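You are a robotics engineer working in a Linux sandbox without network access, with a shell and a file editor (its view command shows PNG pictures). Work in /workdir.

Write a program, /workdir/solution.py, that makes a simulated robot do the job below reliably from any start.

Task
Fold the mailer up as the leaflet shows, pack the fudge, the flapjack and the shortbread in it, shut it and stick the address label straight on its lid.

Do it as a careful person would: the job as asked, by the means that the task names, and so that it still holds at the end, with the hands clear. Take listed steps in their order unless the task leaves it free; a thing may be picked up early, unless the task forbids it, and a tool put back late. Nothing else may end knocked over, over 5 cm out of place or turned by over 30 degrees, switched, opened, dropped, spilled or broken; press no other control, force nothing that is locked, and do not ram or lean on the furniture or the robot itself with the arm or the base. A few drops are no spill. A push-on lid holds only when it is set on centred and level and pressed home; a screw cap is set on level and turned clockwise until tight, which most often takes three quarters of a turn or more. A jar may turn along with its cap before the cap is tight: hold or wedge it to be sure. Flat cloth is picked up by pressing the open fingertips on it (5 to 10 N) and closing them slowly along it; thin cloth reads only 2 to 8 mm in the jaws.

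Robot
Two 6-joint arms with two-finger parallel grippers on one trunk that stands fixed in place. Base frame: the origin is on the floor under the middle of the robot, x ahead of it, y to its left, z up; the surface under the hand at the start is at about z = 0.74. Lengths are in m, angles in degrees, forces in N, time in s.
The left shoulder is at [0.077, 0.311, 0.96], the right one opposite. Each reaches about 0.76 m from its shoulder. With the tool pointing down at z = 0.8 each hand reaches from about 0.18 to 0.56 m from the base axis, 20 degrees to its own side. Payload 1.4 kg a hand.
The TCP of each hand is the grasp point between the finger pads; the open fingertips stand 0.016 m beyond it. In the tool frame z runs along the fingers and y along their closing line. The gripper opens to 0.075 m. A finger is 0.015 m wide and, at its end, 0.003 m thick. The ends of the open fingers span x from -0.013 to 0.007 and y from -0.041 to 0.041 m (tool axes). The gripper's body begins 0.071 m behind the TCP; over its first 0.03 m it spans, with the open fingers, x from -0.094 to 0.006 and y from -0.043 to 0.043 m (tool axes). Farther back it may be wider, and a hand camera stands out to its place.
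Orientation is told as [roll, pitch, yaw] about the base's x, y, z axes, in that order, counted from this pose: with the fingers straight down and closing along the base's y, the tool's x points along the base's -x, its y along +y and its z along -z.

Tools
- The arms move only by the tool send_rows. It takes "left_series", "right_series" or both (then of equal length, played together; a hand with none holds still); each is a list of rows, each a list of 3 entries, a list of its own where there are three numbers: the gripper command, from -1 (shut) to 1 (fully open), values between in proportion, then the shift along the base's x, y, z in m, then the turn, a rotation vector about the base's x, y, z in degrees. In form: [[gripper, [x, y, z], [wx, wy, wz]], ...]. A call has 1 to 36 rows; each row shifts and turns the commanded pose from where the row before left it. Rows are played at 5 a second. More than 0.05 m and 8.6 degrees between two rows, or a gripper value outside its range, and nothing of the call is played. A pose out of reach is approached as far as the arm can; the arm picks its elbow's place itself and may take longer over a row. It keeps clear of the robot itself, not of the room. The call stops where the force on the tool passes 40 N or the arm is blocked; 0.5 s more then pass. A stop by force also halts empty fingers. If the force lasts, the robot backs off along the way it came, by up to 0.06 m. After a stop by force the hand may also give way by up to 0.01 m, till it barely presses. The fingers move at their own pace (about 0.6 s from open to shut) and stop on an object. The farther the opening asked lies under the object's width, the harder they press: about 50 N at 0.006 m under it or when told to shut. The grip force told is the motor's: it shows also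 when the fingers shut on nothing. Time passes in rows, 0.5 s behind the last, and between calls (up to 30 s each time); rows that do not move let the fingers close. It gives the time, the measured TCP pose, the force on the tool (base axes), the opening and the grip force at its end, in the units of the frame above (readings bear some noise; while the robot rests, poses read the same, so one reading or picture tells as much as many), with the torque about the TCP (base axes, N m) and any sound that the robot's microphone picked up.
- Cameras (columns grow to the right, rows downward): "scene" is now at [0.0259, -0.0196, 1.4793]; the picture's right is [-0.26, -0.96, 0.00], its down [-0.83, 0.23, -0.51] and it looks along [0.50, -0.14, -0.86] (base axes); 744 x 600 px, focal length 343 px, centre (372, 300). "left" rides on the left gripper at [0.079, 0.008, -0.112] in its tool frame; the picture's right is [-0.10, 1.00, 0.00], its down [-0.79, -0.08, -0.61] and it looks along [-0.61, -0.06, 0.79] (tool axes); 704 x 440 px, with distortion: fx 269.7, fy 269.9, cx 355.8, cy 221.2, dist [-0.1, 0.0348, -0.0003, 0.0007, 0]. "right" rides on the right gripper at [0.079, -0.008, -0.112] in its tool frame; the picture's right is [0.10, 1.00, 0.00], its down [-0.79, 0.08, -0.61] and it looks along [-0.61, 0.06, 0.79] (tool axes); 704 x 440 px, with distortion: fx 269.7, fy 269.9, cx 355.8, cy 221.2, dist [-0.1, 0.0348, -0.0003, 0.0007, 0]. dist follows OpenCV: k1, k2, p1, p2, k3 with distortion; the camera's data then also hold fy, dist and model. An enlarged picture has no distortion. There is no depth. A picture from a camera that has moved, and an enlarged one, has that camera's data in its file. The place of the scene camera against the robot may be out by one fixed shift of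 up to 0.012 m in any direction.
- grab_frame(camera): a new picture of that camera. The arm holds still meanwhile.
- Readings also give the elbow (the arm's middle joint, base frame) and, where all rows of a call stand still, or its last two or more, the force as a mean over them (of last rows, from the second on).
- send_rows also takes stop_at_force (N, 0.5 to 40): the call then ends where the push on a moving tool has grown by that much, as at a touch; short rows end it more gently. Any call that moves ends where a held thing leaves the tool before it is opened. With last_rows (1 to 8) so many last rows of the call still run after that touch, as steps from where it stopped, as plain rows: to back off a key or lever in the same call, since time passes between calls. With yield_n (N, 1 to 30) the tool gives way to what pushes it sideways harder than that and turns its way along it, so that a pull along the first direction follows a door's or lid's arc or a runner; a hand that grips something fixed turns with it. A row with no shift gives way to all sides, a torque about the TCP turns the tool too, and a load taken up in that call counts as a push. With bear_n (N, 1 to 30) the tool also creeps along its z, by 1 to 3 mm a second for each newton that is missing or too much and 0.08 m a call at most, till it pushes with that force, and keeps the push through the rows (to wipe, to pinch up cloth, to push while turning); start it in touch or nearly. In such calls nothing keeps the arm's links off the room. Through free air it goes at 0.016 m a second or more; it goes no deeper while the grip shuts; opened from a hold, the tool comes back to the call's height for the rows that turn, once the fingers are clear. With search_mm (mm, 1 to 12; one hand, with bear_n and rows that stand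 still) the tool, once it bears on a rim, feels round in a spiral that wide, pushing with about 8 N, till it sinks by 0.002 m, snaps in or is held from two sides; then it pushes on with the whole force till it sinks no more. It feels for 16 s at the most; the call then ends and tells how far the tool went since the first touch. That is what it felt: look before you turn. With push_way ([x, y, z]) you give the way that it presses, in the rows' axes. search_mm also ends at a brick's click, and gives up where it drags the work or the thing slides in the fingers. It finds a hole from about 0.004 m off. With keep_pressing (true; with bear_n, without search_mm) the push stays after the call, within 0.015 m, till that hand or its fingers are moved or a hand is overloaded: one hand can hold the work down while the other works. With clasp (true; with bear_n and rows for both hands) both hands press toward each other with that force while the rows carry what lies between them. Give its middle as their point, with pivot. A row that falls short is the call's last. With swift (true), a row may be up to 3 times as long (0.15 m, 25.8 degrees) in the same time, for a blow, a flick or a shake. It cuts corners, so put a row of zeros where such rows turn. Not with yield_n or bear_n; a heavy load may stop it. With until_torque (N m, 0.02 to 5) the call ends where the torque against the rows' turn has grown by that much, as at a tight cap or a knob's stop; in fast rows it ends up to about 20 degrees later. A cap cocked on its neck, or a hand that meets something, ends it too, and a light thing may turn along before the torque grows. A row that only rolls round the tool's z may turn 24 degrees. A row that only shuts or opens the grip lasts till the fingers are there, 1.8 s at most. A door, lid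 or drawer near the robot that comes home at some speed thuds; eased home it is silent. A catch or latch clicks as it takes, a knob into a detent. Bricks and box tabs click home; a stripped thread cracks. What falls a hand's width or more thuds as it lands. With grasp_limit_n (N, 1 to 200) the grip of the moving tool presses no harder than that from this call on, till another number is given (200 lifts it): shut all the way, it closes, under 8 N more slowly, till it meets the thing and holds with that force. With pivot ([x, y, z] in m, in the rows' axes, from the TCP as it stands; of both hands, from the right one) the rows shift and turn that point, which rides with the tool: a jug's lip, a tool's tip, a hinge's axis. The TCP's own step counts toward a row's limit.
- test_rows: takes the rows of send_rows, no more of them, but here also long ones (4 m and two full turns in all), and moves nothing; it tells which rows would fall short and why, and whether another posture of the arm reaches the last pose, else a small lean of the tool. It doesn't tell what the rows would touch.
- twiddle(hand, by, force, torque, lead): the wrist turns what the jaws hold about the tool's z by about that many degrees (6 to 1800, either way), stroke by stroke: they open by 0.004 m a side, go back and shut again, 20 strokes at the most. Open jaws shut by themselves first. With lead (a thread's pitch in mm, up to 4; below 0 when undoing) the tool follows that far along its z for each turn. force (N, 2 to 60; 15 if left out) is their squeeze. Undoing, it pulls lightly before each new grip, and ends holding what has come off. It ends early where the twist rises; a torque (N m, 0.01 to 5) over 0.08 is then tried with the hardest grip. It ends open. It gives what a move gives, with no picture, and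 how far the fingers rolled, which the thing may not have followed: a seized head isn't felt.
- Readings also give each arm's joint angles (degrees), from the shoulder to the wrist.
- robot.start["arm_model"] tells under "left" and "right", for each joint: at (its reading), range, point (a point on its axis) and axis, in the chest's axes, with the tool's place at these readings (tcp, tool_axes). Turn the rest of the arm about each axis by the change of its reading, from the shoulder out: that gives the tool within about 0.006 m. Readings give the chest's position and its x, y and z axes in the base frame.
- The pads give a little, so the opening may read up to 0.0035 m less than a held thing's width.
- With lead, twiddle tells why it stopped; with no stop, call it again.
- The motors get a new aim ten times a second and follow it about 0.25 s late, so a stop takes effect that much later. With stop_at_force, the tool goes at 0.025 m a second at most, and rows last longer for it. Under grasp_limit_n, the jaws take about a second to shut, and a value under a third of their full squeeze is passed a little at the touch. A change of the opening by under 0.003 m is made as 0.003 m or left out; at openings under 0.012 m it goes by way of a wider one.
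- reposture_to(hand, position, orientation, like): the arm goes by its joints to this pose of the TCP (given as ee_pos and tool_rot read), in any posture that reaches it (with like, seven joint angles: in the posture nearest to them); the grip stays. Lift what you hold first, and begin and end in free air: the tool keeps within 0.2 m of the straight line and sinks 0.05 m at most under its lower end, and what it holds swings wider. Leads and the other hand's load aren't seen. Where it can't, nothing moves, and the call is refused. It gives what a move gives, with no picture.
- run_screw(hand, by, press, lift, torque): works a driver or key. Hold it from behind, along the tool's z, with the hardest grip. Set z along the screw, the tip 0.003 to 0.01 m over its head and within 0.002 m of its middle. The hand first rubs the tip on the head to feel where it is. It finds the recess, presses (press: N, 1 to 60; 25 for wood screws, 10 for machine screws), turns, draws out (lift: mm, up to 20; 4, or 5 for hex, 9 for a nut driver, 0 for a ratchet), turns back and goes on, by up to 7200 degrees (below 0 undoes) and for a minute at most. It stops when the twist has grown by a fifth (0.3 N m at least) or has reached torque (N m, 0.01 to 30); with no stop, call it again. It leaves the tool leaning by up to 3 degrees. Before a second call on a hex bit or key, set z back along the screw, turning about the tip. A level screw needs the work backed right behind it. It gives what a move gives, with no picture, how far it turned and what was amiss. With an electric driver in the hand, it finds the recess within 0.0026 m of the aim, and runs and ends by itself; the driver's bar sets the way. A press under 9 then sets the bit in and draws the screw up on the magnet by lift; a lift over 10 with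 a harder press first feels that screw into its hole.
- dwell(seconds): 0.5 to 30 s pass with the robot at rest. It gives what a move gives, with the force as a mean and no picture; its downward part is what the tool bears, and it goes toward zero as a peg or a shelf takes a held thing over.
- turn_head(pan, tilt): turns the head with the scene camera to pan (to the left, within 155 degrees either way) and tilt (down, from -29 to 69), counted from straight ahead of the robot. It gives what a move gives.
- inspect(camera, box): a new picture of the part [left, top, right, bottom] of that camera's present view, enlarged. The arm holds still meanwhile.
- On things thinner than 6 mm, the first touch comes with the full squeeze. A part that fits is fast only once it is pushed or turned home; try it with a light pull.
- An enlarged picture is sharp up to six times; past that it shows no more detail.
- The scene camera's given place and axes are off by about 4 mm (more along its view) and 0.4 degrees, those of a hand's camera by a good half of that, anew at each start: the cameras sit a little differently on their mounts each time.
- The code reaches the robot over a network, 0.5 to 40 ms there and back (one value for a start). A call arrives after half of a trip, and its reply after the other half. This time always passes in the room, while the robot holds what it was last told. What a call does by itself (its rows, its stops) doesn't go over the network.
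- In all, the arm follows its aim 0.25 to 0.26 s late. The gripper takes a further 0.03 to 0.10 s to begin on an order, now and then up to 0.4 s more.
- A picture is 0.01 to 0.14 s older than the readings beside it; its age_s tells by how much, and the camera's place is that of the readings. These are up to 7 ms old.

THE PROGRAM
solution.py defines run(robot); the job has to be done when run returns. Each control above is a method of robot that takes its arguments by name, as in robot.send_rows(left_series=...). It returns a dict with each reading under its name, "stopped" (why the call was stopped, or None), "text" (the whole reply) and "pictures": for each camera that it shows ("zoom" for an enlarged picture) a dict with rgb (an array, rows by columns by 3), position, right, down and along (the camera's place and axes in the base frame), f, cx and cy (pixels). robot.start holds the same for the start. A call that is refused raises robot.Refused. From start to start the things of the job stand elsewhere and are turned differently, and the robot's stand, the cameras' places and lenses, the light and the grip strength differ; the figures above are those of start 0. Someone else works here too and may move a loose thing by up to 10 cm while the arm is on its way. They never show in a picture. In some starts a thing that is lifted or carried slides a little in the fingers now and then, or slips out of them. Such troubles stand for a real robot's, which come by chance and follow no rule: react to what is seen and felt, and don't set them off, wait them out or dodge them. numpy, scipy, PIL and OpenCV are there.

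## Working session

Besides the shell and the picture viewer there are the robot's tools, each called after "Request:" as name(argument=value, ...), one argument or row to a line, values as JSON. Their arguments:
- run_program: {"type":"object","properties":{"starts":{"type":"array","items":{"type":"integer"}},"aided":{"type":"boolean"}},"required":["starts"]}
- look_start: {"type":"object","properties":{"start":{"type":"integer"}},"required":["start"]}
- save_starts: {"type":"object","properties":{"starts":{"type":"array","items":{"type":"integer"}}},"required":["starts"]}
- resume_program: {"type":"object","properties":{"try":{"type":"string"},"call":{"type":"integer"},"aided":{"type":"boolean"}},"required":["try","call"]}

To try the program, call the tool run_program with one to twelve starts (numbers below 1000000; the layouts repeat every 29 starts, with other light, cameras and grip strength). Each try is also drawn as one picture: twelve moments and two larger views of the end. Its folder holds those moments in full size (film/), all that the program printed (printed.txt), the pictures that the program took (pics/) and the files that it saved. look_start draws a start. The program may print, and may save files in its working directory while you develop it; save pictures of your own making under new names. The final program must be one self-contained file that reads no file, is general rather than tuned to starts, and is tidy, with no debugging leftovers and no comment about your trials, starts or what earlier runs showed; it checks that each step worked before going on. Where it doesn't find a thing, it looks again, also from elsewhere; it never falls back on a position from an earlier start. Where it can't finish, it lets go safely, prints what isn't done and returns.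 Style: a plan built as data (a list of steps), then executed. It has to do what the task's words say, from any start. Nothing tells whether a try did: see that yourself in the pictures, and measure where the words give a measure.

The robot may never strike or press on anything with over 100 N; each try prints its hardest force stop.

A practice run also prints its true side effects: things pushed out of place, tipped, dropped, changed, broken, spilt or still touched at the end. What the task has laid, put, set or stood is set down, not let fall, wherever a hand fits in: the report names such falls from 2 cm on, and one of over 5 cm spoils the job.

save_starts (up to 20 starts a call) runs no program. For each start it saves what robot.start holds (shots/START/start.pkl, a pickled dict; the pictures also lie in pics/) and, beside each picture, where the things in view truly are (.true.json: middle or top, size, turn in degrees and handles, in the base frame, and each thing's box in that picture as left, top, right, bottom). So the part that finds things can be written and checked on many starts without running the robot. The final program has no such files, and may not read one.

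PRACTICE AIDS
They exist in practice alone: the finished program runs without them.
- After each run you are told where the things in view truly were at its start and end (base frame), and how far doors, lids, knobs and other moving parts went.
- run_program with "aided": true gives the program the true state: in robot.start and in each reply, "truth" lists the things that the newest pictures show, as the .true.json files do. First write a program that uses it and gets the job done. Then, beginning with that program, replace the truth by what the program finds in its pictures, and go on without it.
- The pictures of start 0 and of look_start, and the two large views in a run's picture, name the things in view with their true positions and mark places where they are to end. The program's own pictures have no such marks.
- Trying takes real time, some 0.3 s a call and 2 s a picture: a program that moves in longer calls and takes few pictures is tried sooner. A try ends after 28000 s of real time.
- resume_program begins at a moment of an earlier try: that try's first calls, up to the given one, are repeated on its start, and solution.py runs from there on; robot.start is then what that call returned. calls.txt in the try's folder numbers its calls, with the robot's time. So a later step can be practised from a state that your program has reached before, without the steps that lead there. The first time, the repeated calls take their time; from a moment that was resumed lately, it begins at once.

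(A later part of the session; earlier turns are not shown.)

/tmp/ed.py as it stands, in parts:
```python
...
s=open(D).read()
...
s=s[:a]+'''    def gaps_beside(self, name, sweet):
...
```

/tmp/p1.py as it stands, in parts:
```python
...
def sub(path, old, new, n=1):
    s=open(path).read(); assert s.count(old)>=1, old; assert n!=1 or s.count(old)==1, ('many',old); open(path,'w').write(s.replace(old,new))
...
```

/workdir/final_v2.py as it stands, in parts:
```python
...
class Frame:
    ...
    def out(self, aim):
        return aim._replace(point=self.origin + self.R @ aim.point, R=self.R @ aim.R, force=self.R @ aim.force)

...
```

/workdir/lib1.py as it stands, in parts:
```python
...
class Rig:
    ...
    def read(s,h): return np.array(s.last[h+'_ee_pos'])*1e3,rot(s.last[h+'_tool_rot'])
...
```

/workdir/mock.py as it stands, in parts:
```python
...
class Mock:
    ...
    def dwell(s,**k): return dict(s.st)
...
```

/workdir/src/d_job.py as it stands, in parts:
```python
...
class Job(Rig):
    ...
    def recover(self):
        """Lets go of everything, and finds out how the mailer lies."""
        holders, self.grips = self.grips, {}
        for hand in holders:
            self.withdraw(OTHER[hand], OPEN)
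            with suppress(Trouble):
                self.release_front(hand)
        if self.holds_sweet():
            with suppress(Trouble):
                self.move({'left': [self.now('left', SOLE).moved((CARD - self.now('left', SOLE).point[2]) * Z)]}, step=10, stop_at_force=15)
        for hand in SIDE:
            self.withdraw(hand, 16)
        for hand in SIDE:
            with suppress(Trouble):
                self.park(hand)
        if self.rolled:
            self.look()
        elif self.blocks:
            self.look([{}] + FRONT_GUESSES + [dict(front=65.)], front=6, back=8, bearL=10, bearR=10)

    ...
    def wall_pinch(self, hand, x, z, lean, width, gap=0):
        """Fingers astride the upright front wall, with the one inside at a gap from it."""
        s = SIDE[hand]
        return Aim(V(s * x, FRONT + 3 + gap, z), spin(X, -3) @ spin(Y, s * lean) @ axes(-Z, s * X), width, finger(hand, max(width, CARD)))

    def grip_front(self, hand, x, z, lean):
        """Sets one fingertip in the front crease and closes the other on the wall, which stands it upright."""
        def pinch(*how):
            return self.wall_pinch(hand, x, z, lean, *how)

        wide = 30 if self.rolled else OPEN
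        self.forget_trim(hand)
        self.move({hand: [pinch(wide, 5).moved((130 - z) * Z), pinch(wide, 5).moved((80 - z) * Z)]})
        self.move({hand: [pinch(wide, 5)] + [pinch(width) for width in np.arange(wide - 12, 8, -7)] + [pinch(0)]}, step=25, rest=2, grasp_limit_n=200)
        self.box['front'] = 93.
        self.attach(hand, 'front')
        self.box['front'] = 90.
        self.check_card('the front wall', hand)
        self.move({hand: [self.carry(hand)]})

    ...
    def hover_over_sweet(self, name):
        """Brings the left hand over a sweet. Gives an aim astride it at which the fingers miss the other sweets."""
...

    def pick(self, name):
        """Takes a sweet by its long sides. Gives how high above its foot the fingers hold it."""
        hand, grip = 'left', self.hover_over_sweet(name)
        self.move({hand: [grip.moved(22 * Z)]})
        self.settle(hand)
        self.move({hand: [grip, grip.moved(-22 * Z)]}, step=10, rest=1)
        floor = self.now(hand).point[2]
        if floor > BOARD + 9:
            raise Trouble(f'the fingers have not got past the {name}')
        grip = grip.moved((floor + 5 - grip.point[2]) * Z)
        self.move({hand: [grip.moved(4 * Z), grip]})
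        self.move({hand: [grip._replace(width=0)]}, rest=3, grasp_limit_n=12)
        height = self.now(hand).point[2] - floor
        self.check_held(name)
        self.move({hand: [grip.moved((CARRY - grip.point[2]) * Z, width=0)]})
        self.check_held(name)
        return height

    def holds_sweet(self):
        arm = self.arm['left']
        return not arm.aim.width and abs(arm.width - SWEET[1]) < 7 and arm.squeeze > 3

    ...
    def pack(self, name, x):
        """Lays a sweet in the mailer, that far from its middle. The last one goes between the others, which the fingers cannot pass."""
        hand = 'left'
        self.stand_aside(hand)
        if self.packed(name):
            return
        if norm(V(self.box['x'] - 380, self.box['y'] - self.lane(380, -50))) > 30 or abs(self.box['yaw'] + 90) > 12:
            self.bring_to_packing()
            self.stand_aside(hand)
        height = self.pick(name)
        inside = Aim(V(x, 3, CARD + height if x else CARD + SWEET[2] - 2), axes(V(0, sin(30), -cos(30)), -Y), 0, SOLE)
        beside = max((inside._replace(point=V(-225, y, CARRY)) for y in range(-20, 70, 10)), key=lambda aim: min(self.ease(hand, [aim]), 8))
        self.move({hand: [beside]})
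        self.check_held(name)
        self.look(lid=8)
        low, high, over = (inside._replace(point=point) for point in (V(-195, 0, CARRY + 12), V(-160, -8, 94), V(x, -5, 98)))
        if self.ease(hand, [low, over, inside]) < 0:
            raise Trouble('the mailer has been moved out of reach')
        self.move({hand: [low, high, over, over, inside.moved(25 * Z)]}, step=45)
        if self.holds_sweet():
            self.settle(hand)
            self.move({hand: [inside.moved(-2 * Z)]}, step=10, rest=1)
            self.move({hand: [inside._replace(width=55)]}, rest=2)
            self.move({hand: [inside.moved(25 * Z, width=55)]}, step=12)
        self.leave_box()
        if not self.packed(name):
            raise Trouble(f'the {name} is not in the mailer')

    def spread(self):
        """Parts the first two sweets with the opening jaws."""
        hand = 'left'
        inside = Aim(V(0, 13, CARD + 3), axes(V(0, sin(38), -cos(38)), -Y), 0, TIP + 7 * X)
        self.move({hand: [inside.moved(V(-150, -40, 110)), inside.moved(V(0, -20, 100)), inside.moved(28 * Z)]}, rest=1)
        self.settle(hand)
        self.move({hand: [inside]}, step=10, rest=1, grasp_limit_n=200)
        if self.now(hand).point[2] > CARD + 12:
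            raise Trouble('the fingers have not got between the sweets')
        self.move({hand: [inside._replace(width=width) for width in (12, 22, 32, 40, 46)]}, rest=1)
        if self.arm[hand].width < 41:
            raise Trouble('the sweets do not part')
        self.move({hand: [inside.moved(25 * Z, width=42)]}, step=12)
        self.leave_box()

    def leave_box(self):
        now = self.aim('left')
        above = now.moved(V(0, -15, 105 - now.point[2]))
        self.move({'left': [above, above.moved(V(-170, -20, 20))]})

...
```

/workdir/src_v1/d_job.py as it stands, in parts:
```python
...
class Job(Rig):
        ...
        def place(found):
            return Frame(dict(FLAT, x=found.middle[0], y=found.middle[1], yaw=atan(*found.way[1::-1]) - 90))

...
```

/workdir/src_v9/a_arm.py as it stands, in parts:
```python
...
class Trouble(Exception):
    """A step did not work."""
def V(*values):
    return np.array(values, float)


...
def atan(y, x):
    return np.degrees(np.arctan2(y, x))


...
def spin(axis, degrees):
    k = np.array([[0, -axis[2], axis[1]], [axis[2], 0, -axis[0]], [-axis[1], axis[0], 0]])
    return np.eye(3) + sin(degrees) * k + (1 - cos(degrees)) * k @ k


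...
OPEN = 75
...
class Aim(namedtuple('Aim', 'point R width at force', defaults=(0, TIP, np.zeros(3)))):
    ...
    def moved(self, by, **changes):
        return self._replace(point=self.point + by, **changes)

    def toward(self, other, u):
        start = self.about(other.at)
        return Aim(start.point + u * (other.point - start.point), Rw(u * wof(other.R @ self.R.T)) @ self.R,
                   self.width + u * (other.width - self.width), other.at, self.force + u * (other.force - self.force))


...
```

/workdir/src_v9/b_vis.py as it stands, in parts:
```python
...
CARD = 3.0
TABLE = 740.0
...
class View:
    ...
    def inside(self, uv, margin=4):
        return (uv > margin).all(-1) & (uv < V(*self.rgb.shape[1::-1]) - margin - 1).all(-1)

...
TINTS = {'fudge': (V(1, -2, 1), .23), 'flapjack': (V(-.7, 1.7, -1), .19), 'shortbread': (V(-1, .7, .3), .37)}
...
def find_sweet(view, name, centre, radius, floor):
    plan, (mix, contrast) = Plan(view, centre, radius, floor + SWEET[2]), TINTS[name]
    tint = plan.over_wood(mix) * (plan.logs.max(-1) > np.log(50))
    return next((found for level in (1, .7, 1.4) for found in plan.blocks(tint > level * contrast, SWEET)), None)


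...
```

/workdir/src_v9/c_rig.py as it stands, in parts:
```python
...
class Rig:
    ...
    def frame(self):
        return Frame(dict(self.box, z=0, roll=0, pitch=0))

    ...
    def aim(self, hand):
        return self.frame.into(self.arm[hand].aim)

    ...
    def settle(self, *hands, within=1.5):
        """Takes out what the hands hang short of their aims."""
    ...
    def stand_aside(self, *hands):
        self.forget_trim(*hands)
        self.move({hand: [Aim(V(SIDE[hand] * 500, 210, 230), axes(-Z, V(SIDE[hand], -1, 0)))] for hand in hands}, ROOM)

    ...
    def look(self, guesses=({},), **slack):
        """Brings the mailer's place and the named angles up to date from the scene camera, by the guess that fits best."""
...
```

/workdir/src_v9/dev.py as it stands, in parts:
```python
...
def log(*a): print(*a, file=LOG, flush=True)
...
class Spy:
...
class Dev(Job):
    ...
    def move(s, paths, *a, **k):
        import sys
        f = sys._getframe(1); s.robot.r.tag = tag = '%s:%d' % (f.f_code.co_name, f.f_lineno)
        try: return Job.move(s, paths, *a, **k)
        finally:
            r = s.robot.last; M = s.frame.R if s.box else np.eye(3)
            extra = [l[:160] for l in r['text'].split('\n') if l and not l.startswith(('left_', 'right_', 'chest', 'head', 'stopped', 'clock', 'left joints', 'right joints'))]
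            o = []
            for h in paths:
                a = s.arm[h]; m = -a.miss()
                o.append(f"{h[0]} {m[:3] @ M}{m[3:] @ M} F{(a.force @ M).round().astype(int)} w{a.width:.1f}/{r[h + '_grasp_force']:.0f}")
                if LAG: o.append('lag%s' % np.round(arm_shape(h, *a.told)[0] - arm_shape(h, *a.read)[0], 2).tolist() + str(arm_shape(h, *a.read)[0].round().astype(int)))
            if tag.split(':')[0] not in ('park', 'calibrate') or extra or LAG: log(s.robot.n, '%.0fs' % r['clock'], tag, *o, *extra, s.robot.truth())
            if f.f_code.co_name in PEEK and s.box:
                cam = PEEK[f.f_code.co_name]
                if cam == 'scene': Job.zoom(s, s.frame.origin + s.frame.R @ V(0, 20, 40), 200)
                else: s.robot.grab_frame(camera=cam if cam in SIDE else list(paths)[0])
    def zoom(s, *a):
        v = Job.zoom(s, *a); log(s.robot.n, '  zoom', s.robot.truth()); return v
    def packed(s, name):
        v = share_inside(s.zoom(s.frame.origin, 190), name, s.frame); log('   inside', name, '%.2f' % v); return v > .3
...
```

```bash
cd /workdir; ./lz 119 | cut -c1-130; echo; for d in runs/11[0-6]_start*; do f=$d/log.txt; [ -f $f ] || continue; awk '/saved 01/,/saved 02/' $f | grep -a grip_front | sed -n '1p;2p' | sed -E 's/\]\[[^]]*\] F/] F/; s/^[0-9]+ [0-9]+s grip_front:[0-9]+ //; s/LAB\([^)]*\)(\[[^]]*\])? ?//; s/(fear|bear|outer|top|inner|wing)[LR]=[0-9-]+ ?//g' | awk 'NR==1{match($0,/front=[0-9]+/); f=substr($0,RSTART,RLENGTH)} NR==2{sub(/ w[0-9].*M/," M"); sub(/\|.*/,""); print f, $0}' ; done | sort | tr -s ' ' | paste - - | cut -c1-200
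```

```text
71 93s grip_front:1876 r [-1.7 0.6 2.8] F[1 1 3] w75.0/0 M(395 -147 1|-90) front=36
72 94s grip_front:1877 r [-1.6 2.8 2.2] F[0 1 3] w75.0/0 M(395 -147 1|-90) front=36
73 95s grip_front:1879 r [-1.4 1.4 1.5] F[ 0 -1 1] w63.1/0 M(395 -147 1|-90) front=36
74 96s grip_front:1879 r [-0.8 -1.2 0.4] F[-1 -2 1] w55.9/0 M(396 -147 1|-90) front=36
75 98s grip_front:1879 r [-0.9 -1.3 0.9] F[ 0 -2 1] w49.0/0 M(402 -147 1|-90) front=36
76 99s grip_front:1879 r [-1.6 -3.5 3. ] F[-1 -3 3] w42.7/3 M(406 -147 0|-90) front=38
77 100s grip_front:1879 r [-2.1 -4.2 6.8] F[ 0 -5 8] w36.2/7 M(408 -148 1|-92) front=45
78 STOP stopped in row 1 (right hand): the held thing left the tool; the comma
78 101s grip_front:1879 r [-4.2 0.3 15.5] F[0 1 0] w26.9/3 M(413 -148 1|-92) front=53
79 STOP stopped in row 1 (right hand): the held thing left the tool; the comma
79 102s grip_front:1879 r [-7.1 14.6 20.7] F[ 0 1 -1] w21.3/2 M(423 -146 4|-92 t3) front=60 back=2
80 103s grip_front:1879 r [-5.2 14.6 14. ] F[-1 3 9] w14.5/6 M(418 -146 0|-92) front=72
81 105s grip_front:1879 r [-5.5 17.8 12.7] F[ 0 -1 7] w2.2/50 M(414 -145 0|-90) 

front=36 r [-1. 7.9 7.7] F[ 0 -3 4] M(384 4 0	front=38 l [-0.4 2.9 9.7] F[ 0 -3 4] M(371 14 1
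front=42 r [0. 0. 0.] F[0 0 0] M(384 -16 1	front=43 r [-4.3 0.2 0.5] F[ 0 -3 3] M(370 -131 0
front=44 r [-2.9 -1.6 2.1] F[-1 -3 5] M(368 -134 1	front=44 r [-3.4 2.6 6.6] F[-1 -3 5] M(369 8 0
front=44 r [-5.4 8.4 5.9] F[ 0 -3 5] M(389 -172 0	front=44 r [-8. 3.1 8.4] F[ 1 -2 4] M(449 -81 1
front=45 r [-1.1 0.4 5.2] F[-2 -4 3] M(361 5 1	front=45 r [-10.7 -0.3 13.4] F[ 3 -3 6] M(386 58 0
front=45 r [-2.4 3. 6.1] F[ 1 -3 3] M(387 -28 0	front=45 r [-3.1 6.6 7.3] F[ 0 -3 4] M(420 -78 0
front=45 r [-3.3 4.8 5.9] F[ 0 -3 4] M(388 -138 0	front=45 r [-6. 3.8 0.6] F[ 2 -2 2] M(446 -82 0
front=45 r [-6.7 3.7 9.2] F[ 1 -4 4] M(461 -72 0	front=45 r [-7.9 2.1 8.6] F[ 0 -4 3] M(450 -82 0
front=46 l [6. 1.7 6. ] F[-1 -2 2] M(364 11 1	front=47 r [-3.2 0.6 4.5] F[ 3 -1 3] M(357 -64 1
front=47 r [-4.7 6.2 9.1] F[ 0 -4 5] M(366 20 0	front=47 r [1.7 8.9 7.5] F[ 0 -2 3] M(369 -16 1
front=48 r [-10. 0.3 10.4] F[ 2 -3 3] M(455 3 0	front=49 l [-0.7 0.5 7.4] F[-1 -4 3] M(370 15 1
front=49 l [-0.9 2.3 6.1] F[0 0 2] M(373 16 1	front=50 r [2.3 2.1 9.5] F[ 0 -3 2] M(446 -95 1
front=50 r [3. 2.8 8.2] F[ 1 -3 4] M(421 -98 0	
```

```bash
cd /workdir; cat > solution.py <<'E'
def run(robot):
    robot.dwell(seconds=1)
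E
grep -n "" runs/075_start3/calls.txt | sed -n '1p;295,312p' | tr '\n' ';'; grep -a "saved 14" runs/075_start3/log.txt | cut -c1-40; tail -1 runs/075_start3/calls.txt
```

```text
1:1 2.4 s send_rows;== saved 14 at call 245 435s M(380 29 0|
291 512.0 s inspect
```

Request:
resume_program(
  try="075_start3",
  call=264,
  aided=true,
)

```text
start 3: the program ran to its end; ended at 467 s after 1 calls; force stops 1, the hardest at 40 N; side effects: bake shortbread was dropped, not set down; shortbread was let fall 9 cm into its place; picture: runs/120_start3/film.png
truly, at the start (base frame, m): mailer middle [0.343, -0.025, 0.741], turned -63.0 degrees; fudge middle [0.314, 0.377, 0.756], turned -116.0 degrees; mailer inside top [0.346, -0.023, 0.743], turned -63.0 degrees; flapjack middle [0.394, 0.344, 0.756], turned -113.0 degrees; shortbread middle [0.475, 0.311, 0.756], turned -110.0 degrees; address label middle [0.383, -0.383, 0.815], turned -89.0 degrees; mailer front wall middle [0.257, -0.068, 0.741], turned to 0.0 degrees (shut 90.0, open 0.0); mailer right front ear middle [0.313, -0.177, 0.741], turned to -0.0 degrees (shut 90.0, open 0.0); mailer right outer wall middle [0.402, -0.143, 0.741], turned to 0.0 degrees (shut 90.0, open 0.0); mailer right wall top middle [0.419, -0.177, 0.741], turned to 0.0 degrees (shut 90.0, open 0.0); mailer back wall middle [0.429, 0.019, 0.741], turned to -0.0 degrees (shut 90.0, open 0.0); mailer right back ear middle [0.482, -0.092, 0.741], turned to 0.0 degrees (shut 90.0, open 0.0); mailer right inner wall middle [0.436, -0.211, 0.741], turned to 0.0 degrees (shut 90.0, open 0.0); mailer left front ear middle [0.203, 0.042, 0.741], turned to -0.0 degrees (shut 90.0, open 0.0); mailer left outer wall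 middle [0.283, 0.094, 0.741], turned to 0.0 degrees (shut 90.0, open 0.0); mailer left inner wall middle [0.249, 0.161, 0.741], turned to 0.0 degrees (shut 90.0, open 0.0)
truly, at the end (base frame, m): mailer middle [0.38, 0.029, 0.741], turned -89.0 degrees; fudge middle [0.378, -0.023, 0.751], turned 178.0 degrees; mailer inside top [0.384, 0.029, 0.743], turned -89.0 degrees; flapjack middle [0.381, 0.083, 0.751], turned -179.0 degrees; shortbread middle [0.372, 0.026, 0.751], turned 178.0 degrees; address label middle [0.383, -0.383, 0.815], turned -89.0 degrees; label feeder middle [0.421, -0.382, 0.777], turned -89.0 degrees; home bakes board middle [0.394, 0.344, 0.744], turned -113.0 degrees; mailer left lid wing middle [0.442, 0.143, 0.871], turned to 0.8 degrees (shut 90.0, open 0.0); orange t-shirt middle [0.321, 0.561, 0.751], its own corners (two of the hem, then the upper outer ends) [[0.44, 0.585, 0.753], [0.438, 0.52, 0.749], [0.352, 0.491, 0.749], [0.353, 0.634, 0.751]], the middle of its top edge [0.446, 0.564, 0.748], 27% lying open; mailer left wall top middle [0.378, 0.124, 0.81], turned to 91.9 degrees (shut 90.0, open 0.0); mailer left front ear middle [0.345, 0.123, 0.774], turned to 89.6 degrees (shut 90.0, open 0.0); mailer left outer wall middle [0.378, 0.127, 0.776], turned to 89.6 degrees (shut 90.0, open 0.0); mailer left inner wall middle [0.378, 0.12, 0.776], turned to 87.5 degrees (shut 90.0, open 0.0); mailer left back ear middle [0.412, 0.124, 0.775], turned to 89.5 degrees (shut 90.0, open 0.0); mailer right lid wing middle [0.446, -0.083, 0.871], turned to 0.5 degrees (shut 90.0, open 0.0)
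truly, parts that move: mailer front wall turns from 90 (shut) to 0 (open) degrees: 0 at the start, -37.9 to 97.8 on the way, 90.5 at the end; mailer right front ear turns from 90 (shut) to 0 (open) degrees: -0 at the start, -0 to 140.1 on the way, 89.6 at the end; mailer right outer wall turns from 90 (shut) to 0 (open) degrees: 0 at the start, -2 to 90.4 on the way, 89.6 at the end; mailer right wall top turns from 90 (shut) to 0 (open) degrees: 0 at the start, -0.1 to 99.5 on the way, 88.3 at the end; mailer back wall turns from 90 (shut) to 0 (open) degrees: -0 at the start, -0.1 to 150.8 on the way, 89.3 at the end; mailer right back ear turns from 90 (shut) to 0 (open) degrees: 0 at the start, -20.5 to 139.3 on the way, 89.5 at the end; mailer right inner wall turns from 90 (shut) to 0 (open) degrees: 0 at the start, -0.1 to 106.4 on the way, 91.1 at the end; mailer left front ear turns from 90 (shut) to 0 (open) degrees: -0 at the start, -0 to 136.4 on the way, 89.6 at the end
```

```bash
cd /workdir; cp final_v2.py solution.py; python3 - <<'E'
import glob,re,numpy as np
n=0
for f in sorted(glob.glob('runs/*/log.txt')):
    t=open(f,errors='replace').read()
    if 'saved 00' not in t or 'pack:' not in t: continue
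    n+=1
    last={}; out=[]; prev=''
    for l in t.split('\n'):
        m=re.match(r'\s*find_(sweet|label) (\w*) ?\(array\(\[([^\]]*)\]\), (-?\d+)',l)
        if m:
            name=m.group(2) or 'label'; p=np.array([float(x) for x in m.group(3).split(',')])
            if name=='label' and abs(p[2]-815)>1: continue
            if name in last and np.hypot(*(p-last[name][0])[:2])>22: out.append('%s %s %s->%s after %s'%(name,(p-last[name][0])[:2].round(),last[name][1],m.group(4),prev))
            last[name]=p,m.group(4)
        m=re.match(r'\d+ \d+s (\w+:\d+)',l)
        if m and not m.group(1).startswith(('stand','park','withdraw','settle')): prev=m.group(1)
    if out: print(f[5:-8],out)
print(n)
E
```

```text
079_start4 ['shortbread [-70. -13.] 102->102 after draw_near:1255', 'shortbread [-285. -130.] 102->3 after recover:873', 'shortbread [-8. 62.] 4->2 after draw_near:1255', 'shortbread [ 2. 61.] 2->176 after draw_near:1255', 'shortbread [ -1. -64.] 177->175 after draw_near:1255']
082_start2 ['shortbread [-65.   9.] 85->84 after draw_near:1279']
082_start4 ['shortbread [-72. -12.] 102->102 after draw_near:1279']
093_start4 ['shortbread [-68. -15.] 102->102 after draw_near:1324']
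104_start31 ['shortbread [-68.   9.] 84->84 after draw_near:1326']
104_start33 ['shortbread [-70. -10.] 102->102 after draw_near:1326']
114_start22 ['flapjack [-150.  -96.] 82->15 after recover:915']
116_start22 ['flapjack [ 61. -17.] 82->83 after pick:1366']
116_start235 ['flapjack [-20. -73.] 64->36 after pack:1402', 'flapjack [-29. -97.] 36->178 after recover:915']
116_start252 ['shortbread [-69.   0.] 89->90 after draw_near:1320']
116_start255 ['flapjack [ -51. -120.] 91->174 after leave_box:1436']
116_start256 ['shortbread [-68.   8.] 92->92 after pick:1372']
64
```

```bash
cd /workdir; cat > e.py <<'E'
TRIES=6
LAST=15
_t=Spy.truth
def truth(s):
    return ' '.join('%s(%.0f %.0f %.0f|%g t%g)'%(x['name'][:3],*(np.array(x['centre'])*1e3),x['yaw'],x.get('tilt',0)) for x in s.seen if x['name'] in TINTS or 'board' in x['name'] or x['name']=='mailer')
Spy.truth=truth
E
./mk 116_start256 14
```

```text
resume 116_start256 282
```

Request:
resume_program(
  try="116_start256",
  call=282,
  aided=true,
)

```text
start 256: the program ran to its end; ended at 542 s after 43 calls; force stops 0; side effects: none; picture: runs/121_start256/film.png
truly, at the start (base frame, m): mailer middle [0.371, 0.006, 0.741], turned -69.0 degrees; fudge middle [0.236, 0.362, 0.756], turned -93.0 degrees; mailer inside top [0.375, 0.007, 0.743], turned -69.0 degrees; flapjack middle [0.323, 0.362, 0.756], turned -90.0 degrees; shortbread middle [0.41, 0.362, 0.756], turned -87.0 degrees; address label middle [0.348, -0.354, 0.815], turned -85.0 degrees; mailer front wall middle [0.282, -0.028, 0.741], turned to 0.0 degrees (shut 90.0, open 0.0); mailer right front ear middle [0.326, -0.142, 0.741], turned to -0.0 degrees (shut 90.0, open 0.0); mailer left inner wall middle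 [0.298, 0.2, 0.741], turned to 0.0 degrees (shut 90.0, open 0.0); home bakes board middle [0.323, 0.362, 0.744], turned -90.0 degrees; mailer left wall top middle [0.312, 0.166, 0.741], turned to 0.0 degrees (shut 90.0, open 0.0); mailer left back ear middle [0.417, 0.154, 0.741], turned to 0.0 degrees (shut 90.0, open 0.0); mailer left outer wall middle [0.325, 0.13, 0.741], turned to 0.0 degrees (shut 90.0, open 0.0); mailer right outer wall middle [0.418, -0.119, 0.741], turned to 0.0 degrees (shut 90.0, open 0.0); mailer left front ear middle [0.24, 0.087, 0.741], turned to -0.0 degrees (shut 90.0, open 0.0); mailer left lid wing middle [0.511, 0.178, 0.741], turned to 0.0 degrees (shut 90.0, open 0.0)
truly, at the end (base frame, m): mailer middle [0.389, -0.047, 0.741], turned -88.0 degrees; fudge middle [0.386, -0.103, 0.751], turned -180.0 degrees; mailer inside top [0.393, -0.047, 0.743], turned -88.0 degrees; flapjack middle [0.39, 0.009, 0.751], turned -179.0 degrees; shortbread middle [0.386, -0.047, 0.751], turned 1.0 degrees; address label middle [0.348, -0.354, 0.815], turned -85.0 degrees; mailer left wall top middle [0.386, 0.048, 0.811], turned to 80.8 degrees (shut 90.0, open 0.0); mailer left lid wing middle [0.45, 0.068, 0.871], turned to 1.0 degrees (shut 90.0, open 0.0); mailer left front ear middle [0.353, 0.047, 0.775], turned to 89.6 degrees (shut 90.0, open 0.0); mailer left outer wall middle [0.386, 0.052, 0.776], turned to 89.7 degrees (shut 90.0, open 0.0); mailer left inner wall middle [0.387, 0.045, 0.778], turned to 98.5 degrees (shut 90.0, open 0.0); mailer front wall middle [0.328, -0.048, 0.776], turned to 90.0 degrees (shut 90.0, open 0.0); mailer lid middle [0.453, -0.045, 0.87], turned to -1.2 degrees (shut 90.0, open 0.0); label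 feeder middle [0.386, -0.351, 0.777], turned -85.0 degrees; mailer tuck flap middle [0.457, -0.045, 0.961], turned to -0.7 degrees (shut 90.0, open 0.0); mailer back wall middle [0.451, -0.045, 0.776], turned to 89.3 degrees (shut 90.0, open 0.0)
truly, parts that move: mailer front wall turns from 90 (shut) to 0 (open) degrees: 0 at the start, -38.4 to 92.3 on the way, 90 at the end; mailer right front ear turns from 90 (shut) to 0 (open) degrees: -0 at the start, -0 to 144.1 on the way, 89.6 at the end; mailer left inner wall turns from 90 (shut) to 0 (open) degrees: 0 at the start, 0 to 110.5 on the way, 98.5 at the end; mailer left wall top turns from 90 (shut) to 0 (open) degrees: 0 at the start, -0.1 to 99.2 on the way, 80.8 at the end; mailer left back ear turns from 90 (shut) to 0 (open) degrees: 0 at the start, -50.8 to 160.1 on the way, 89.6 at the end; mailer left outer wall turns from 90 (shut) to 0 (open) degrees: 0 at the start, -1.6 to 90.4 on the way, 89.7 at the end; mailer right outer wall turns from 90 (shut) to 0 (open) degrees: 0 at the start, -1.9 to 90.4 on the way, 89.7 at the end; mailer left front ear turns from 90 (shut) to 0 (open) degrees: -0 at the start, -0 to 141.7 on the way, 89.6 at the end
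Trying to pack the shortbread: the shortbread is not firmly in the jaws.
```

```bash
cd /workdir; grep -a "hover\|pick\|settle\|!!" runs/121_start256/log.txt | head -12 | sed -E 's/\]\[[^]]*\] F/] F/; s/(fud|fla|mai|hom)\([^)]*\) ?//g' | cut -c1-160
```

```text
288 495s hover_over_sweet:1351 l [ 1.1 -0.9  2.4] F[ 2 -2  0] w71.8/0 sho(410 362 756|-87 t0) 
290 496s pick:1364 l [-2.8  1.4  0.7] F[-2  4  1] w71.8/0 sho(364 365 756|-87 t0) 
291 497s settle:693 l [ 0.4 -2.5 -1.8] F[0 0 1] w71.8/0 sho(338 366 756|-87 t0) 
292 498s settle:693 l [ 0.4 -0.  -0.1] F[-2  2  1] w71.8/0 sho(338 366 756|-87 t0) 
293 500s pick:1366 l [ 1.   1.6 13. ] F[ 1 -3  8] w71.8/0 sho(338 366 756|-87 t0) 
294 501s pick:1371 l [ 1.6 -3.2 -2.9] F[-1  2  0] w71.8/0 sho(338 366 756|-87 t0) 
295 507s pick:1372 l [ 1.7 -0.6 -1.4] F[1 0 0] w0.0/42 sho(338 366 756|-87 t0) 
!! step 15 pack the shortbread [('pack', 1401), ('pick', 1374), ('check_held', 1387)] Trouble('the shortbread is not firmly in the jaws')
307 519s hover_over_sweet:1351 l [-2.6  2.3  1.3] F[1 0 0] w71.5/0 sho(338 366 756|-87 t0) 
309 520s pick:1364 l [-4.   0.   1.8] F[ 4 -3  1] w71.5/0 sho(338 366 756|-87 t0) 
310 521s settle:693 l [-0.2 -0.1 -0.6] F[-1  0  1] w71.5/0 sho(338 366 756|-87 t0) 
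311 523s pick:1366 l [ 2.1  1.8 12.6] F[-2 -3 16] w71.5/0 sho(338 366 756|-87 t0) 
```

```bash
cd /workdir; python3 - <<'E'
exec(open('/tmp/p1.py').read())
sub(D, '''        """Sets one fingertip in the front crease and closes the other on the wall, which stands it upright."""
        def pinch(*how):
            return self.wall_pinch(hand, x, z, lean, *how)

        wide = 30 if self.rolled else OPEN
''', '''        """Sets one fingertip in the front crease and closes the other on the wall, which stands it upright."""
        def pinch(*how):
            return self.wall_pinch(hand, x, z, lean, *how)

        wide, rise = (30, 0) if self.rolled else (OPEN, 12)     # a slanting wall's edge sticks to the finger and lifts it
        closing = [pinch(width).moved(np.interp(width, (14, 28, 52), (0, rise, 0)) * Z) for width in np.arange(wide - 12, 8, -7)]
''')
sub(D, "[pinch(wide, 5)] + [pinch(width) for width in np.arange(wide - 12, 8, -7)] + [pinch(0)]}", "[pinch(wide, 5), *closing, pinch(0)]}")
sub(D, '''    def pick(self, name):
        """Takes a sweet by its long sides. Gives how high above its foot the fingers hold it."""
        hand, grip = 'left', self.hover_over_sweet(name)
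''', '''    def pick(self, name, grip):
        """Takes a sweet by its long sides. Gives how high above its foot the fingers hold it."""
        hand = 'left'
''')
sub(D, "height = self.pick(name)\n", "height = self.pick(name, self.hover_over_sweet(name))\n")
sub(D, '''        if self.holds_sweet():
            self.settle(hand)
            self.move({hand: [inside.moved(-2 * Z)]}, step=10, rest=1)
            self.move({hand: [inside._replace(width=55)]}, rest=2)
            self.move({hand: [inside.moved(25 * Z, width=55)]}, step=12)
        self.leave_box()
        if not self.packed(name):
            raise Trouble(f'the {name} is not in the mailer')
''', '''        if not self.holds_sweet():
            self.take_up(name, inside._replace(width=60 if x else 54))
        self.settle(hand)
        self.move({hand: [inside.moved(-2 * Z)]}, step=10, rest=1)
        self.move({hand: [inside._replace(width=55)]}, rest=2)
        self.move({hand: [inside.moved(25 * Z, width=55)]}, step=12)
        self.leave_box()
        if not self.packed(name):
            raise Trouble(f'the {name} is not in the mailer')

    def take_up(self, name, place):
        """Takes up a sweet that has slipped into the mailer, and holds it over the place where it is to be laid."""
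        print(f'The {name} has slipped out of the jaws.')
        self.leave_box()
        self.stand_aside('left')
        self.look(lid=8)
        sweet = find_sweet(self.zoom(self.frame.origin, 150), name, self.frame.origin, 110, TABLE + CARD)
        if sweet:
            (x, y, z), way = (sweet.middle - self.frame.origin) @ self.frame.R, sweet.way @ self.frame.R
            turn = atan(way[1], way[0]) % 180 - 90
        if not sweet or abs(x) > 48 or abs(turn) > 25:
            raise Trouble(f'the {name} does not lie where the fingers fit beside it')
        grip = place._replace(point=V(x, np.clip(y, 0, 12), z), R=spin(Z, turn) @ place.R)
        self.enter_box(grip)
        self.pick(name, grip)
        self.move({'left': [place.moved(25 * Z, width=0)]})
''')
sub(D, '''        self.move({hand: [inside.moved(V(-150, -40, 110)), inside.moved(V(0, -20, 100)), inside.moved(28 * Z)]}, rest=1)
''', '''        self.enter_box(inside)
''')
sub(D, '''    def leave_box(self):
''', '''    def enter_box(self, aim):
        self.move({'left': [aim._replace(point=V(-150, -27, 116)), aim.moved(V(0, -20, 100)), aim.moved(28 * Z)]}, rest=1)

    def leave_box(self):
''')
E
cat > e.py <<'E'
TRIES=6
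LAST=15
DROP={'fudge':.5,'flapjack':1,'shortbread':1}
_m=Dev.move
def move(s, paths, *a, **k):
    import sys
    f=sys._getframe(1)
    if f.f_code.co_name=='pack' and len(paths['left'])==5 and f.f_locals['name'] in DROP:
        u=DROP.pop(f.f_locals['name']); low,high,over,_,end=paths['left']
        mid=high.toward(over,u)
        _m(s,{'left':[low,high,mid,over._replace(width=62),over._replace(width=62),end._replace(width=62)]},*a,**k)
        return _m(s,{'left':[end]},rest=3)
    return Job.move(s,paths,*a,**k) if 0 else _m(s,paths,*a,**k)
Dev.move=move
E
sed -i "s/f = sys._getframe(1); s.robot.r.tag/f = sys._getframe(1); f = f.f_back if f.f_code.co_name == 'move' else f; s.robot.r.tag/" src/dev.py; ./mk 116_start256 11
```

```text
resume 116_start256 219
```

Request:
resume_program(
  try="116_start256",
  call=219,
  aided=true,
)

```text
start 256: the program ran to its end; ended at 606 s after 138 calls; force stops 1, the hardest at 42 N; side effects: bake fudge was dropped, not set down; bake flapjack was dropped, not set down; fudge was let fall 7 cm into its place; flapjack was let fall 8 cm into its place; picture: runs/122_start256/film.png
truly, at the start (base frame, m): mailer middle [0.371, 0.006, 0.741], turned -69.0 degrees; fudge middle [0.236, 0.362, 0.756], turned -93.0 degrees; mailer inside top [0.375, 0.007, 0.743], turned -69.0 degrees; flapjack middle [0.323, 0.362, 0.756], turned -90.0 degrees; shortbread middle [0.41, 0.362, 0.756], turned -87.0 degrees; address label middle [0.348, -0.354, 0.815], turned -85.0 degrees; mailer front wall middle [0.282, -0.028, 0.741], turned to 0.0 degrees (shut 90.0, open 0.0); mailer right front ear middle [0.326, -0.142, 0.741], turned to -0.0 degrees (shut 90.0, open 0.0); mailer left inner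 wall middle [0.298, 0.2, 0.741], turned to 0.0 degrees (shut 90.0, open 0.0); home bakes board middle [0.323, 0.362, 0.744], turned -90.0 degrees; mailer left wall top middle [0.312, 0.166, 0.741], turned to 0.0 degrees (shut 90.0, open 0.0); mailer left back ear middle [0.417, 0.154, 0.741], turned to 0.0 degrees (shut 90.0, open 0.0); mailer left outer wall middle [0.325, 0.13, 0.741], turned to 0.0 degrees (shut 90.0, open 0.0); mailer right outer wall middle [0.418, -0.119, 0.741], turned to 0.0 degrees (shut 90.0, open 0.0); mailer left front ear middle [0.24, 0.087, 0.741], turned to -0.0 degrees (shut 90.0, open 0.0); mailer left lid wing middle [0.511, 0.178, 0.741], turned to 0.0 degrees (shut 90.0, open 0.0)
truly, at the end (base frame, m): mailer middle [0.409, -0.062, 0.741], turned -87.0 degrees; fudge middle [0.4, -0.066, 0.751], turned -177.0 degrees; mailer inside top [0.413, -0.062, 0.743], turned -87.0 degrees; flapjack middle [0.399, -0.018, 0.751], turned -177.0 degrees; shortbread middle [0.411, 0.362, 0.756], turned -87.0 degrees; address label middle [0.348, -0.354, 0.815], turned -85.0 degrees; label feeder middle [0.386, -0.351, 0.777], turned -85.0 degrees; home bakes board middle [0.324, 0.363, 0.744], turned -90.0 degrees; mailer right lid wing middle [0.478, -0.172, 0.871], turned to 0.5 degrees (shut 90.0, open 0.0); mailer right wall top middle [0.414, -0.157, 0.811], turned to 80.5 degrees (shut 90.0, open 0.0); mailer right outer wall middle [0.414, -0.16, 0.776], turned to 89.7 degrees (shut 90.0, open 0.0); mailer right inner wall middle [0.414, -0.153, 0.778], turned to 98.8 degrees (shut 90.0, open 0.0); orange t-shirt middle [0.321, 0.561, 0.751], its own corners (two of the hem, then the upper outer ends) [[0.44, 0.585, 0.753], [0.438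, 0.52, 0.749], [0.352, 0.491, 0.749], [0.353, 0.634, 0.751]], the middle of its top edge [0.446, 0.564, 0.748], 27% lying open; mailer tuck flap middle [0.474, -0.059, 0.961], turned to -0.7 degrees (shut 90.0, open 0.0); mailer front wall middle [0.348, -0.065, 0.776], turned to 90.0 degrees (shut 90.0, open 0.0); mailer lid middle [0.472, -0.059, 0.87], turned to -0.4 degrees (shut 90.0, open 0.0)
truly, parts that move: mailer front wall turns from 90 (shut) to 0 (open) degrees: 0 at the start, -38.4 to 92.3 on the way, 90 at the end; mailer right front ear turns from 90 (shut) to 0 (open) degrees: -0 at the start, -0 to 144.1 on the way, 89.6 at the end; mailer left inner wall turns from 90 (shut) to 0 (open) degrees: 0 at the start, 0 to 110.5 on the way, 98.5 at the end; mailer left wall top turns from 90 (shut) to 0 (open) degrees: 0 at the start, -0.1 to 99.2 on the way, 80.8 at the end; mailer left back ear turns from 90 (shut) to 0 (open) degrees: 0 at the start, -50.8 to 160.1 on the way, 89.6 at the end; mailer left outer wall turns from 90 (shut) to 0 (open) degrees: 0 at the start, -1.6 to 90.4 on the way, 89.7 at the end; mailer right outer wall turns from 90 (shut) to 0 (open) degrees: 0 at the start, -1.9 to 90.4 on the way, 89.7 at the end; mailer left front ear turns from 90 (shut) to 0 (open) degrees: -0 at the start, -0 to 141.7 on the way, 89.6 at the end
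Trying to pack the fudge: the arm was stopped: stopped in row 7 (left hand): the force on the tool passed its limit at 42 N (the readings are from after the stop); the commanded pose is now the measured one.
The fudge has slipped out of the jaws.
Trying to pack the fudge: the fudge does not lie where the fingers fit beside it.
The flapjack has slipped out of the jaws.
Trying to pack the flapjack: the flapjack does not lie where the fingers fit beside it.
Trying to make room between them: the fingers have not got between the sweets.
Trying to make room between them: the fingers have not got between the sweets.
Trying to make room between them: the fingers have not got between the sweets.
Trying to make room between them: the fingers have not got between the sweets.
Trying to make room between them: the fingers have not got between the sweets.
Trying to make room between them: the fingers have not got between the sweets.
```

```bash
cd /workdir && ls && cat e.py && wc -l src/*.py final_v2.py && diff <(cat src/a_arm.py src/b_vis.py src/c_rig.py src/d_job.py) final_v2.py
```

```text
chk.py
d.py
dry.py
e.py
e2.py
final_v1.py
final_v2.py
fitarm.py
fitbody.py
geo.py
hv.py
kin.py
lay.py
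lay2.py
lc
le
lf
lg
lg2
lib0.py
lib1.py
lk
lp
lq
lr
lr2
lt
lw
lz
mall
mk
mock.py
mont.py
ops.py
pics
pk.py
rect.py
runs
shots
sm
solution.py
spheres.npy
src
src_v1
src_v2
src_v3
src_v4
src_v5
src_v6
src_v7
src_v8
src_v9
st.py
start0
t1.py
t10.py
t11.py
t12.py
t13.py
t14.py
t15.py
t16.py
t17.py
t18.py
t19.py
t2.py
t20.py
t21.py
t22.py
t23.py
t24.py
t3.py
t4.py
t5.py
t6.py
t7.py
t8.py
t9.py
tail.py
vb.py
vb2.py
vb3.py
vb4.py
vb5.py
vb6.py
vis.py
vt.py
TRIES=6
LAST=15
DROP={'fudge':.5,'flapjack':1,'shortbread':1}
_m=Dev.move
def move(s, paths, *a, **k):
    import sys
    f=sys._getframe(1)
    if f.f_code.co_name=='pack' and len(paths['left'])==5 and f.f_locals['name'] in DROP:
        u=DROP.pop(f.f_locals['name']); low,high,over,_,end=paths['left']
        mid=high.toward(over,u)
        _m(s,{'left':[low,high,mid,over._replace(width=62),over._replace(width=62),end._replace(width=62)]},*a,**k)
        return _m(s,{'left':[end]},rest=3)
    return Job.move(s,paths,*a,**k) if 0 else _m(s,paths,*a,**k)
Dev.move=move
   210 src/a_arm.py
   327 src/b_vis.py
   336 src/c_rig.py
   908 src/d_job.py
   110 src/dev.py
  1759 final_v2.py
  3650 total
1054,1055c1054
<         wide, rise = (30, 0) if self.rolled else (OPEN, 12)     # a slanting wall's edge sticks to the finger and lifts it
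<         closing = [pinch(width).moved(np.interp(width, (14, 28, 52), (0, rise, 0)) * Z) for width in np.arange(wide - 12, 8, -7)]
---
>         wide = 30 if self.rolled else OPEN
1058c1057
<         self.move({hand: [pinch(wide, 5), *closing, pinch(0)]}, step=25, rest=2, grasp_limit_n=200)
---
>         self.move({hand: [pinch(wide, 5)] + [pinch(width) for width in np.arange(wide - 12, 8, -7)] + [pinch(0)]}, step=25, rest=2, grasp_limit_n=200)
1362c1361
<     def pick(self, name, grip):
---
>     def pick(self, name):
1364c1363
<         hand = 'left'
---
>         hand, grip = 'left', self.hover_over_sweet(name)
1402c1401
<         height = self.pick(name, self.hover_over_sweet(name))
---
>         height = self.pick(name)
1412,1417c1411,1415
<         if not self.holds_sweet():
<             self.take_up(name, inside._replace(width=60 if x else 54))
<         self.settle(hand)
<         self.move({hand: [inside.moved(-2 * Z)]}, step=10, rest=1)
<         self.move({hand: [inside._replace(width=55)]}, rest=2)
<         self.move({hand: [inside.moved(25 * Z, width=55)]}, step=12)
---
>         if self.holds_sweet():
>             self.settle(hand)
>             self.move({hand: [inside.moved(-2 * Z)]}, step=10, rest=1)
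>             self.move({hand: [inside._replace(width=55)]}, rest=2)
>             self.move({hand: [inside.moved(25 * Z, width=55)]}, step=12)
1422,1438d1419
<     def take_up(self, name, place):
<         """Takes up a sweet that has slipped into the mailer, and holds it over the place where it is to be laid."""
<         print(f'The {name} has slipped out of the jaws.')
<         self.leave_box()
<         self.stand_aside('left')
<         self.look(lid=8)
<         sweet = find_sweet(self.zoom(self.frame.origin, 150), name, self.frame.origin, 110, TABLE + CARD)
<         if sweet:
<             (x, y, z), way = (sweet.middle - self.frame.origin) @ self.frame.R, sweet.way @ self.frame.R
<             turn = atan(way[1], way[0]) % 180 - 90
<         if not sweet or abs(x) > 48 or abs(turn) > 25:
<             raise Trouble(f'the {name} does not lie where the fingers fit beside it')
<         grip = place._replace(point=V(x, np.clip(y, 0, 12), z), R=spin(Z, turn) @ place.R)
<         self.enter_box(grip)
<         self.pick(name, grip)
<         self.move({'left': [place.moved(25 * Z, width=0)]})
< 
1443c1424
<         self.enter_box(inside)
---
>         self.move({hand: [inside.moved(V(-150, -40, 110)), inside.moved(V(0, -20, 100)), inside.moved(28 * Z)]}, rest=1)
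1453,1455d1433
< 
<     def enter_box(self, aim):
<         self.move({'left': [aim._replace(point=V(-150, -27, 116)), aim.moved(V(0, -20, 100)), aim.moved(28 * Z)]}, rest=1)
```

```bash
cd /workdir && cat lz && ls runs | tail -8 && ls runs/122* && wc runs/122*/printed.txt
```

```text
#!/bin/bash
# lz RUN [awk range]: compact log
awk "${2:-1}" /workdir/runs/$1*/log.txt | grep -av "park\|withdraw\|settle\|stand_aside\|  zoom" | sed -E 's/(fear|bear|outer|top|inner|wing)[LR]=[0-9]+ ?//g; s/\[0\.8[0-9]*, 0\.8[0-9]*\]//; s/LAB\([^)]*\) ?//; s/\]\[[^]]*\] F/] F/g; s/ t0//g; s/(front|back)[=~](8[6-9]|9[0-2]) ?//g; s/array//; s/ +/ /g' | cut -c1-${3:-150}
117_start271
117_start272
118_start263
118_start266
119_start263
120_start3
121_start256
122_start256
calls.txt
film
film.png
log.txt
pics
printed.txt
solution.py
state_12.pkl
state_13.pkl
 11 173 933 runs/122_start256/printed.txt
```

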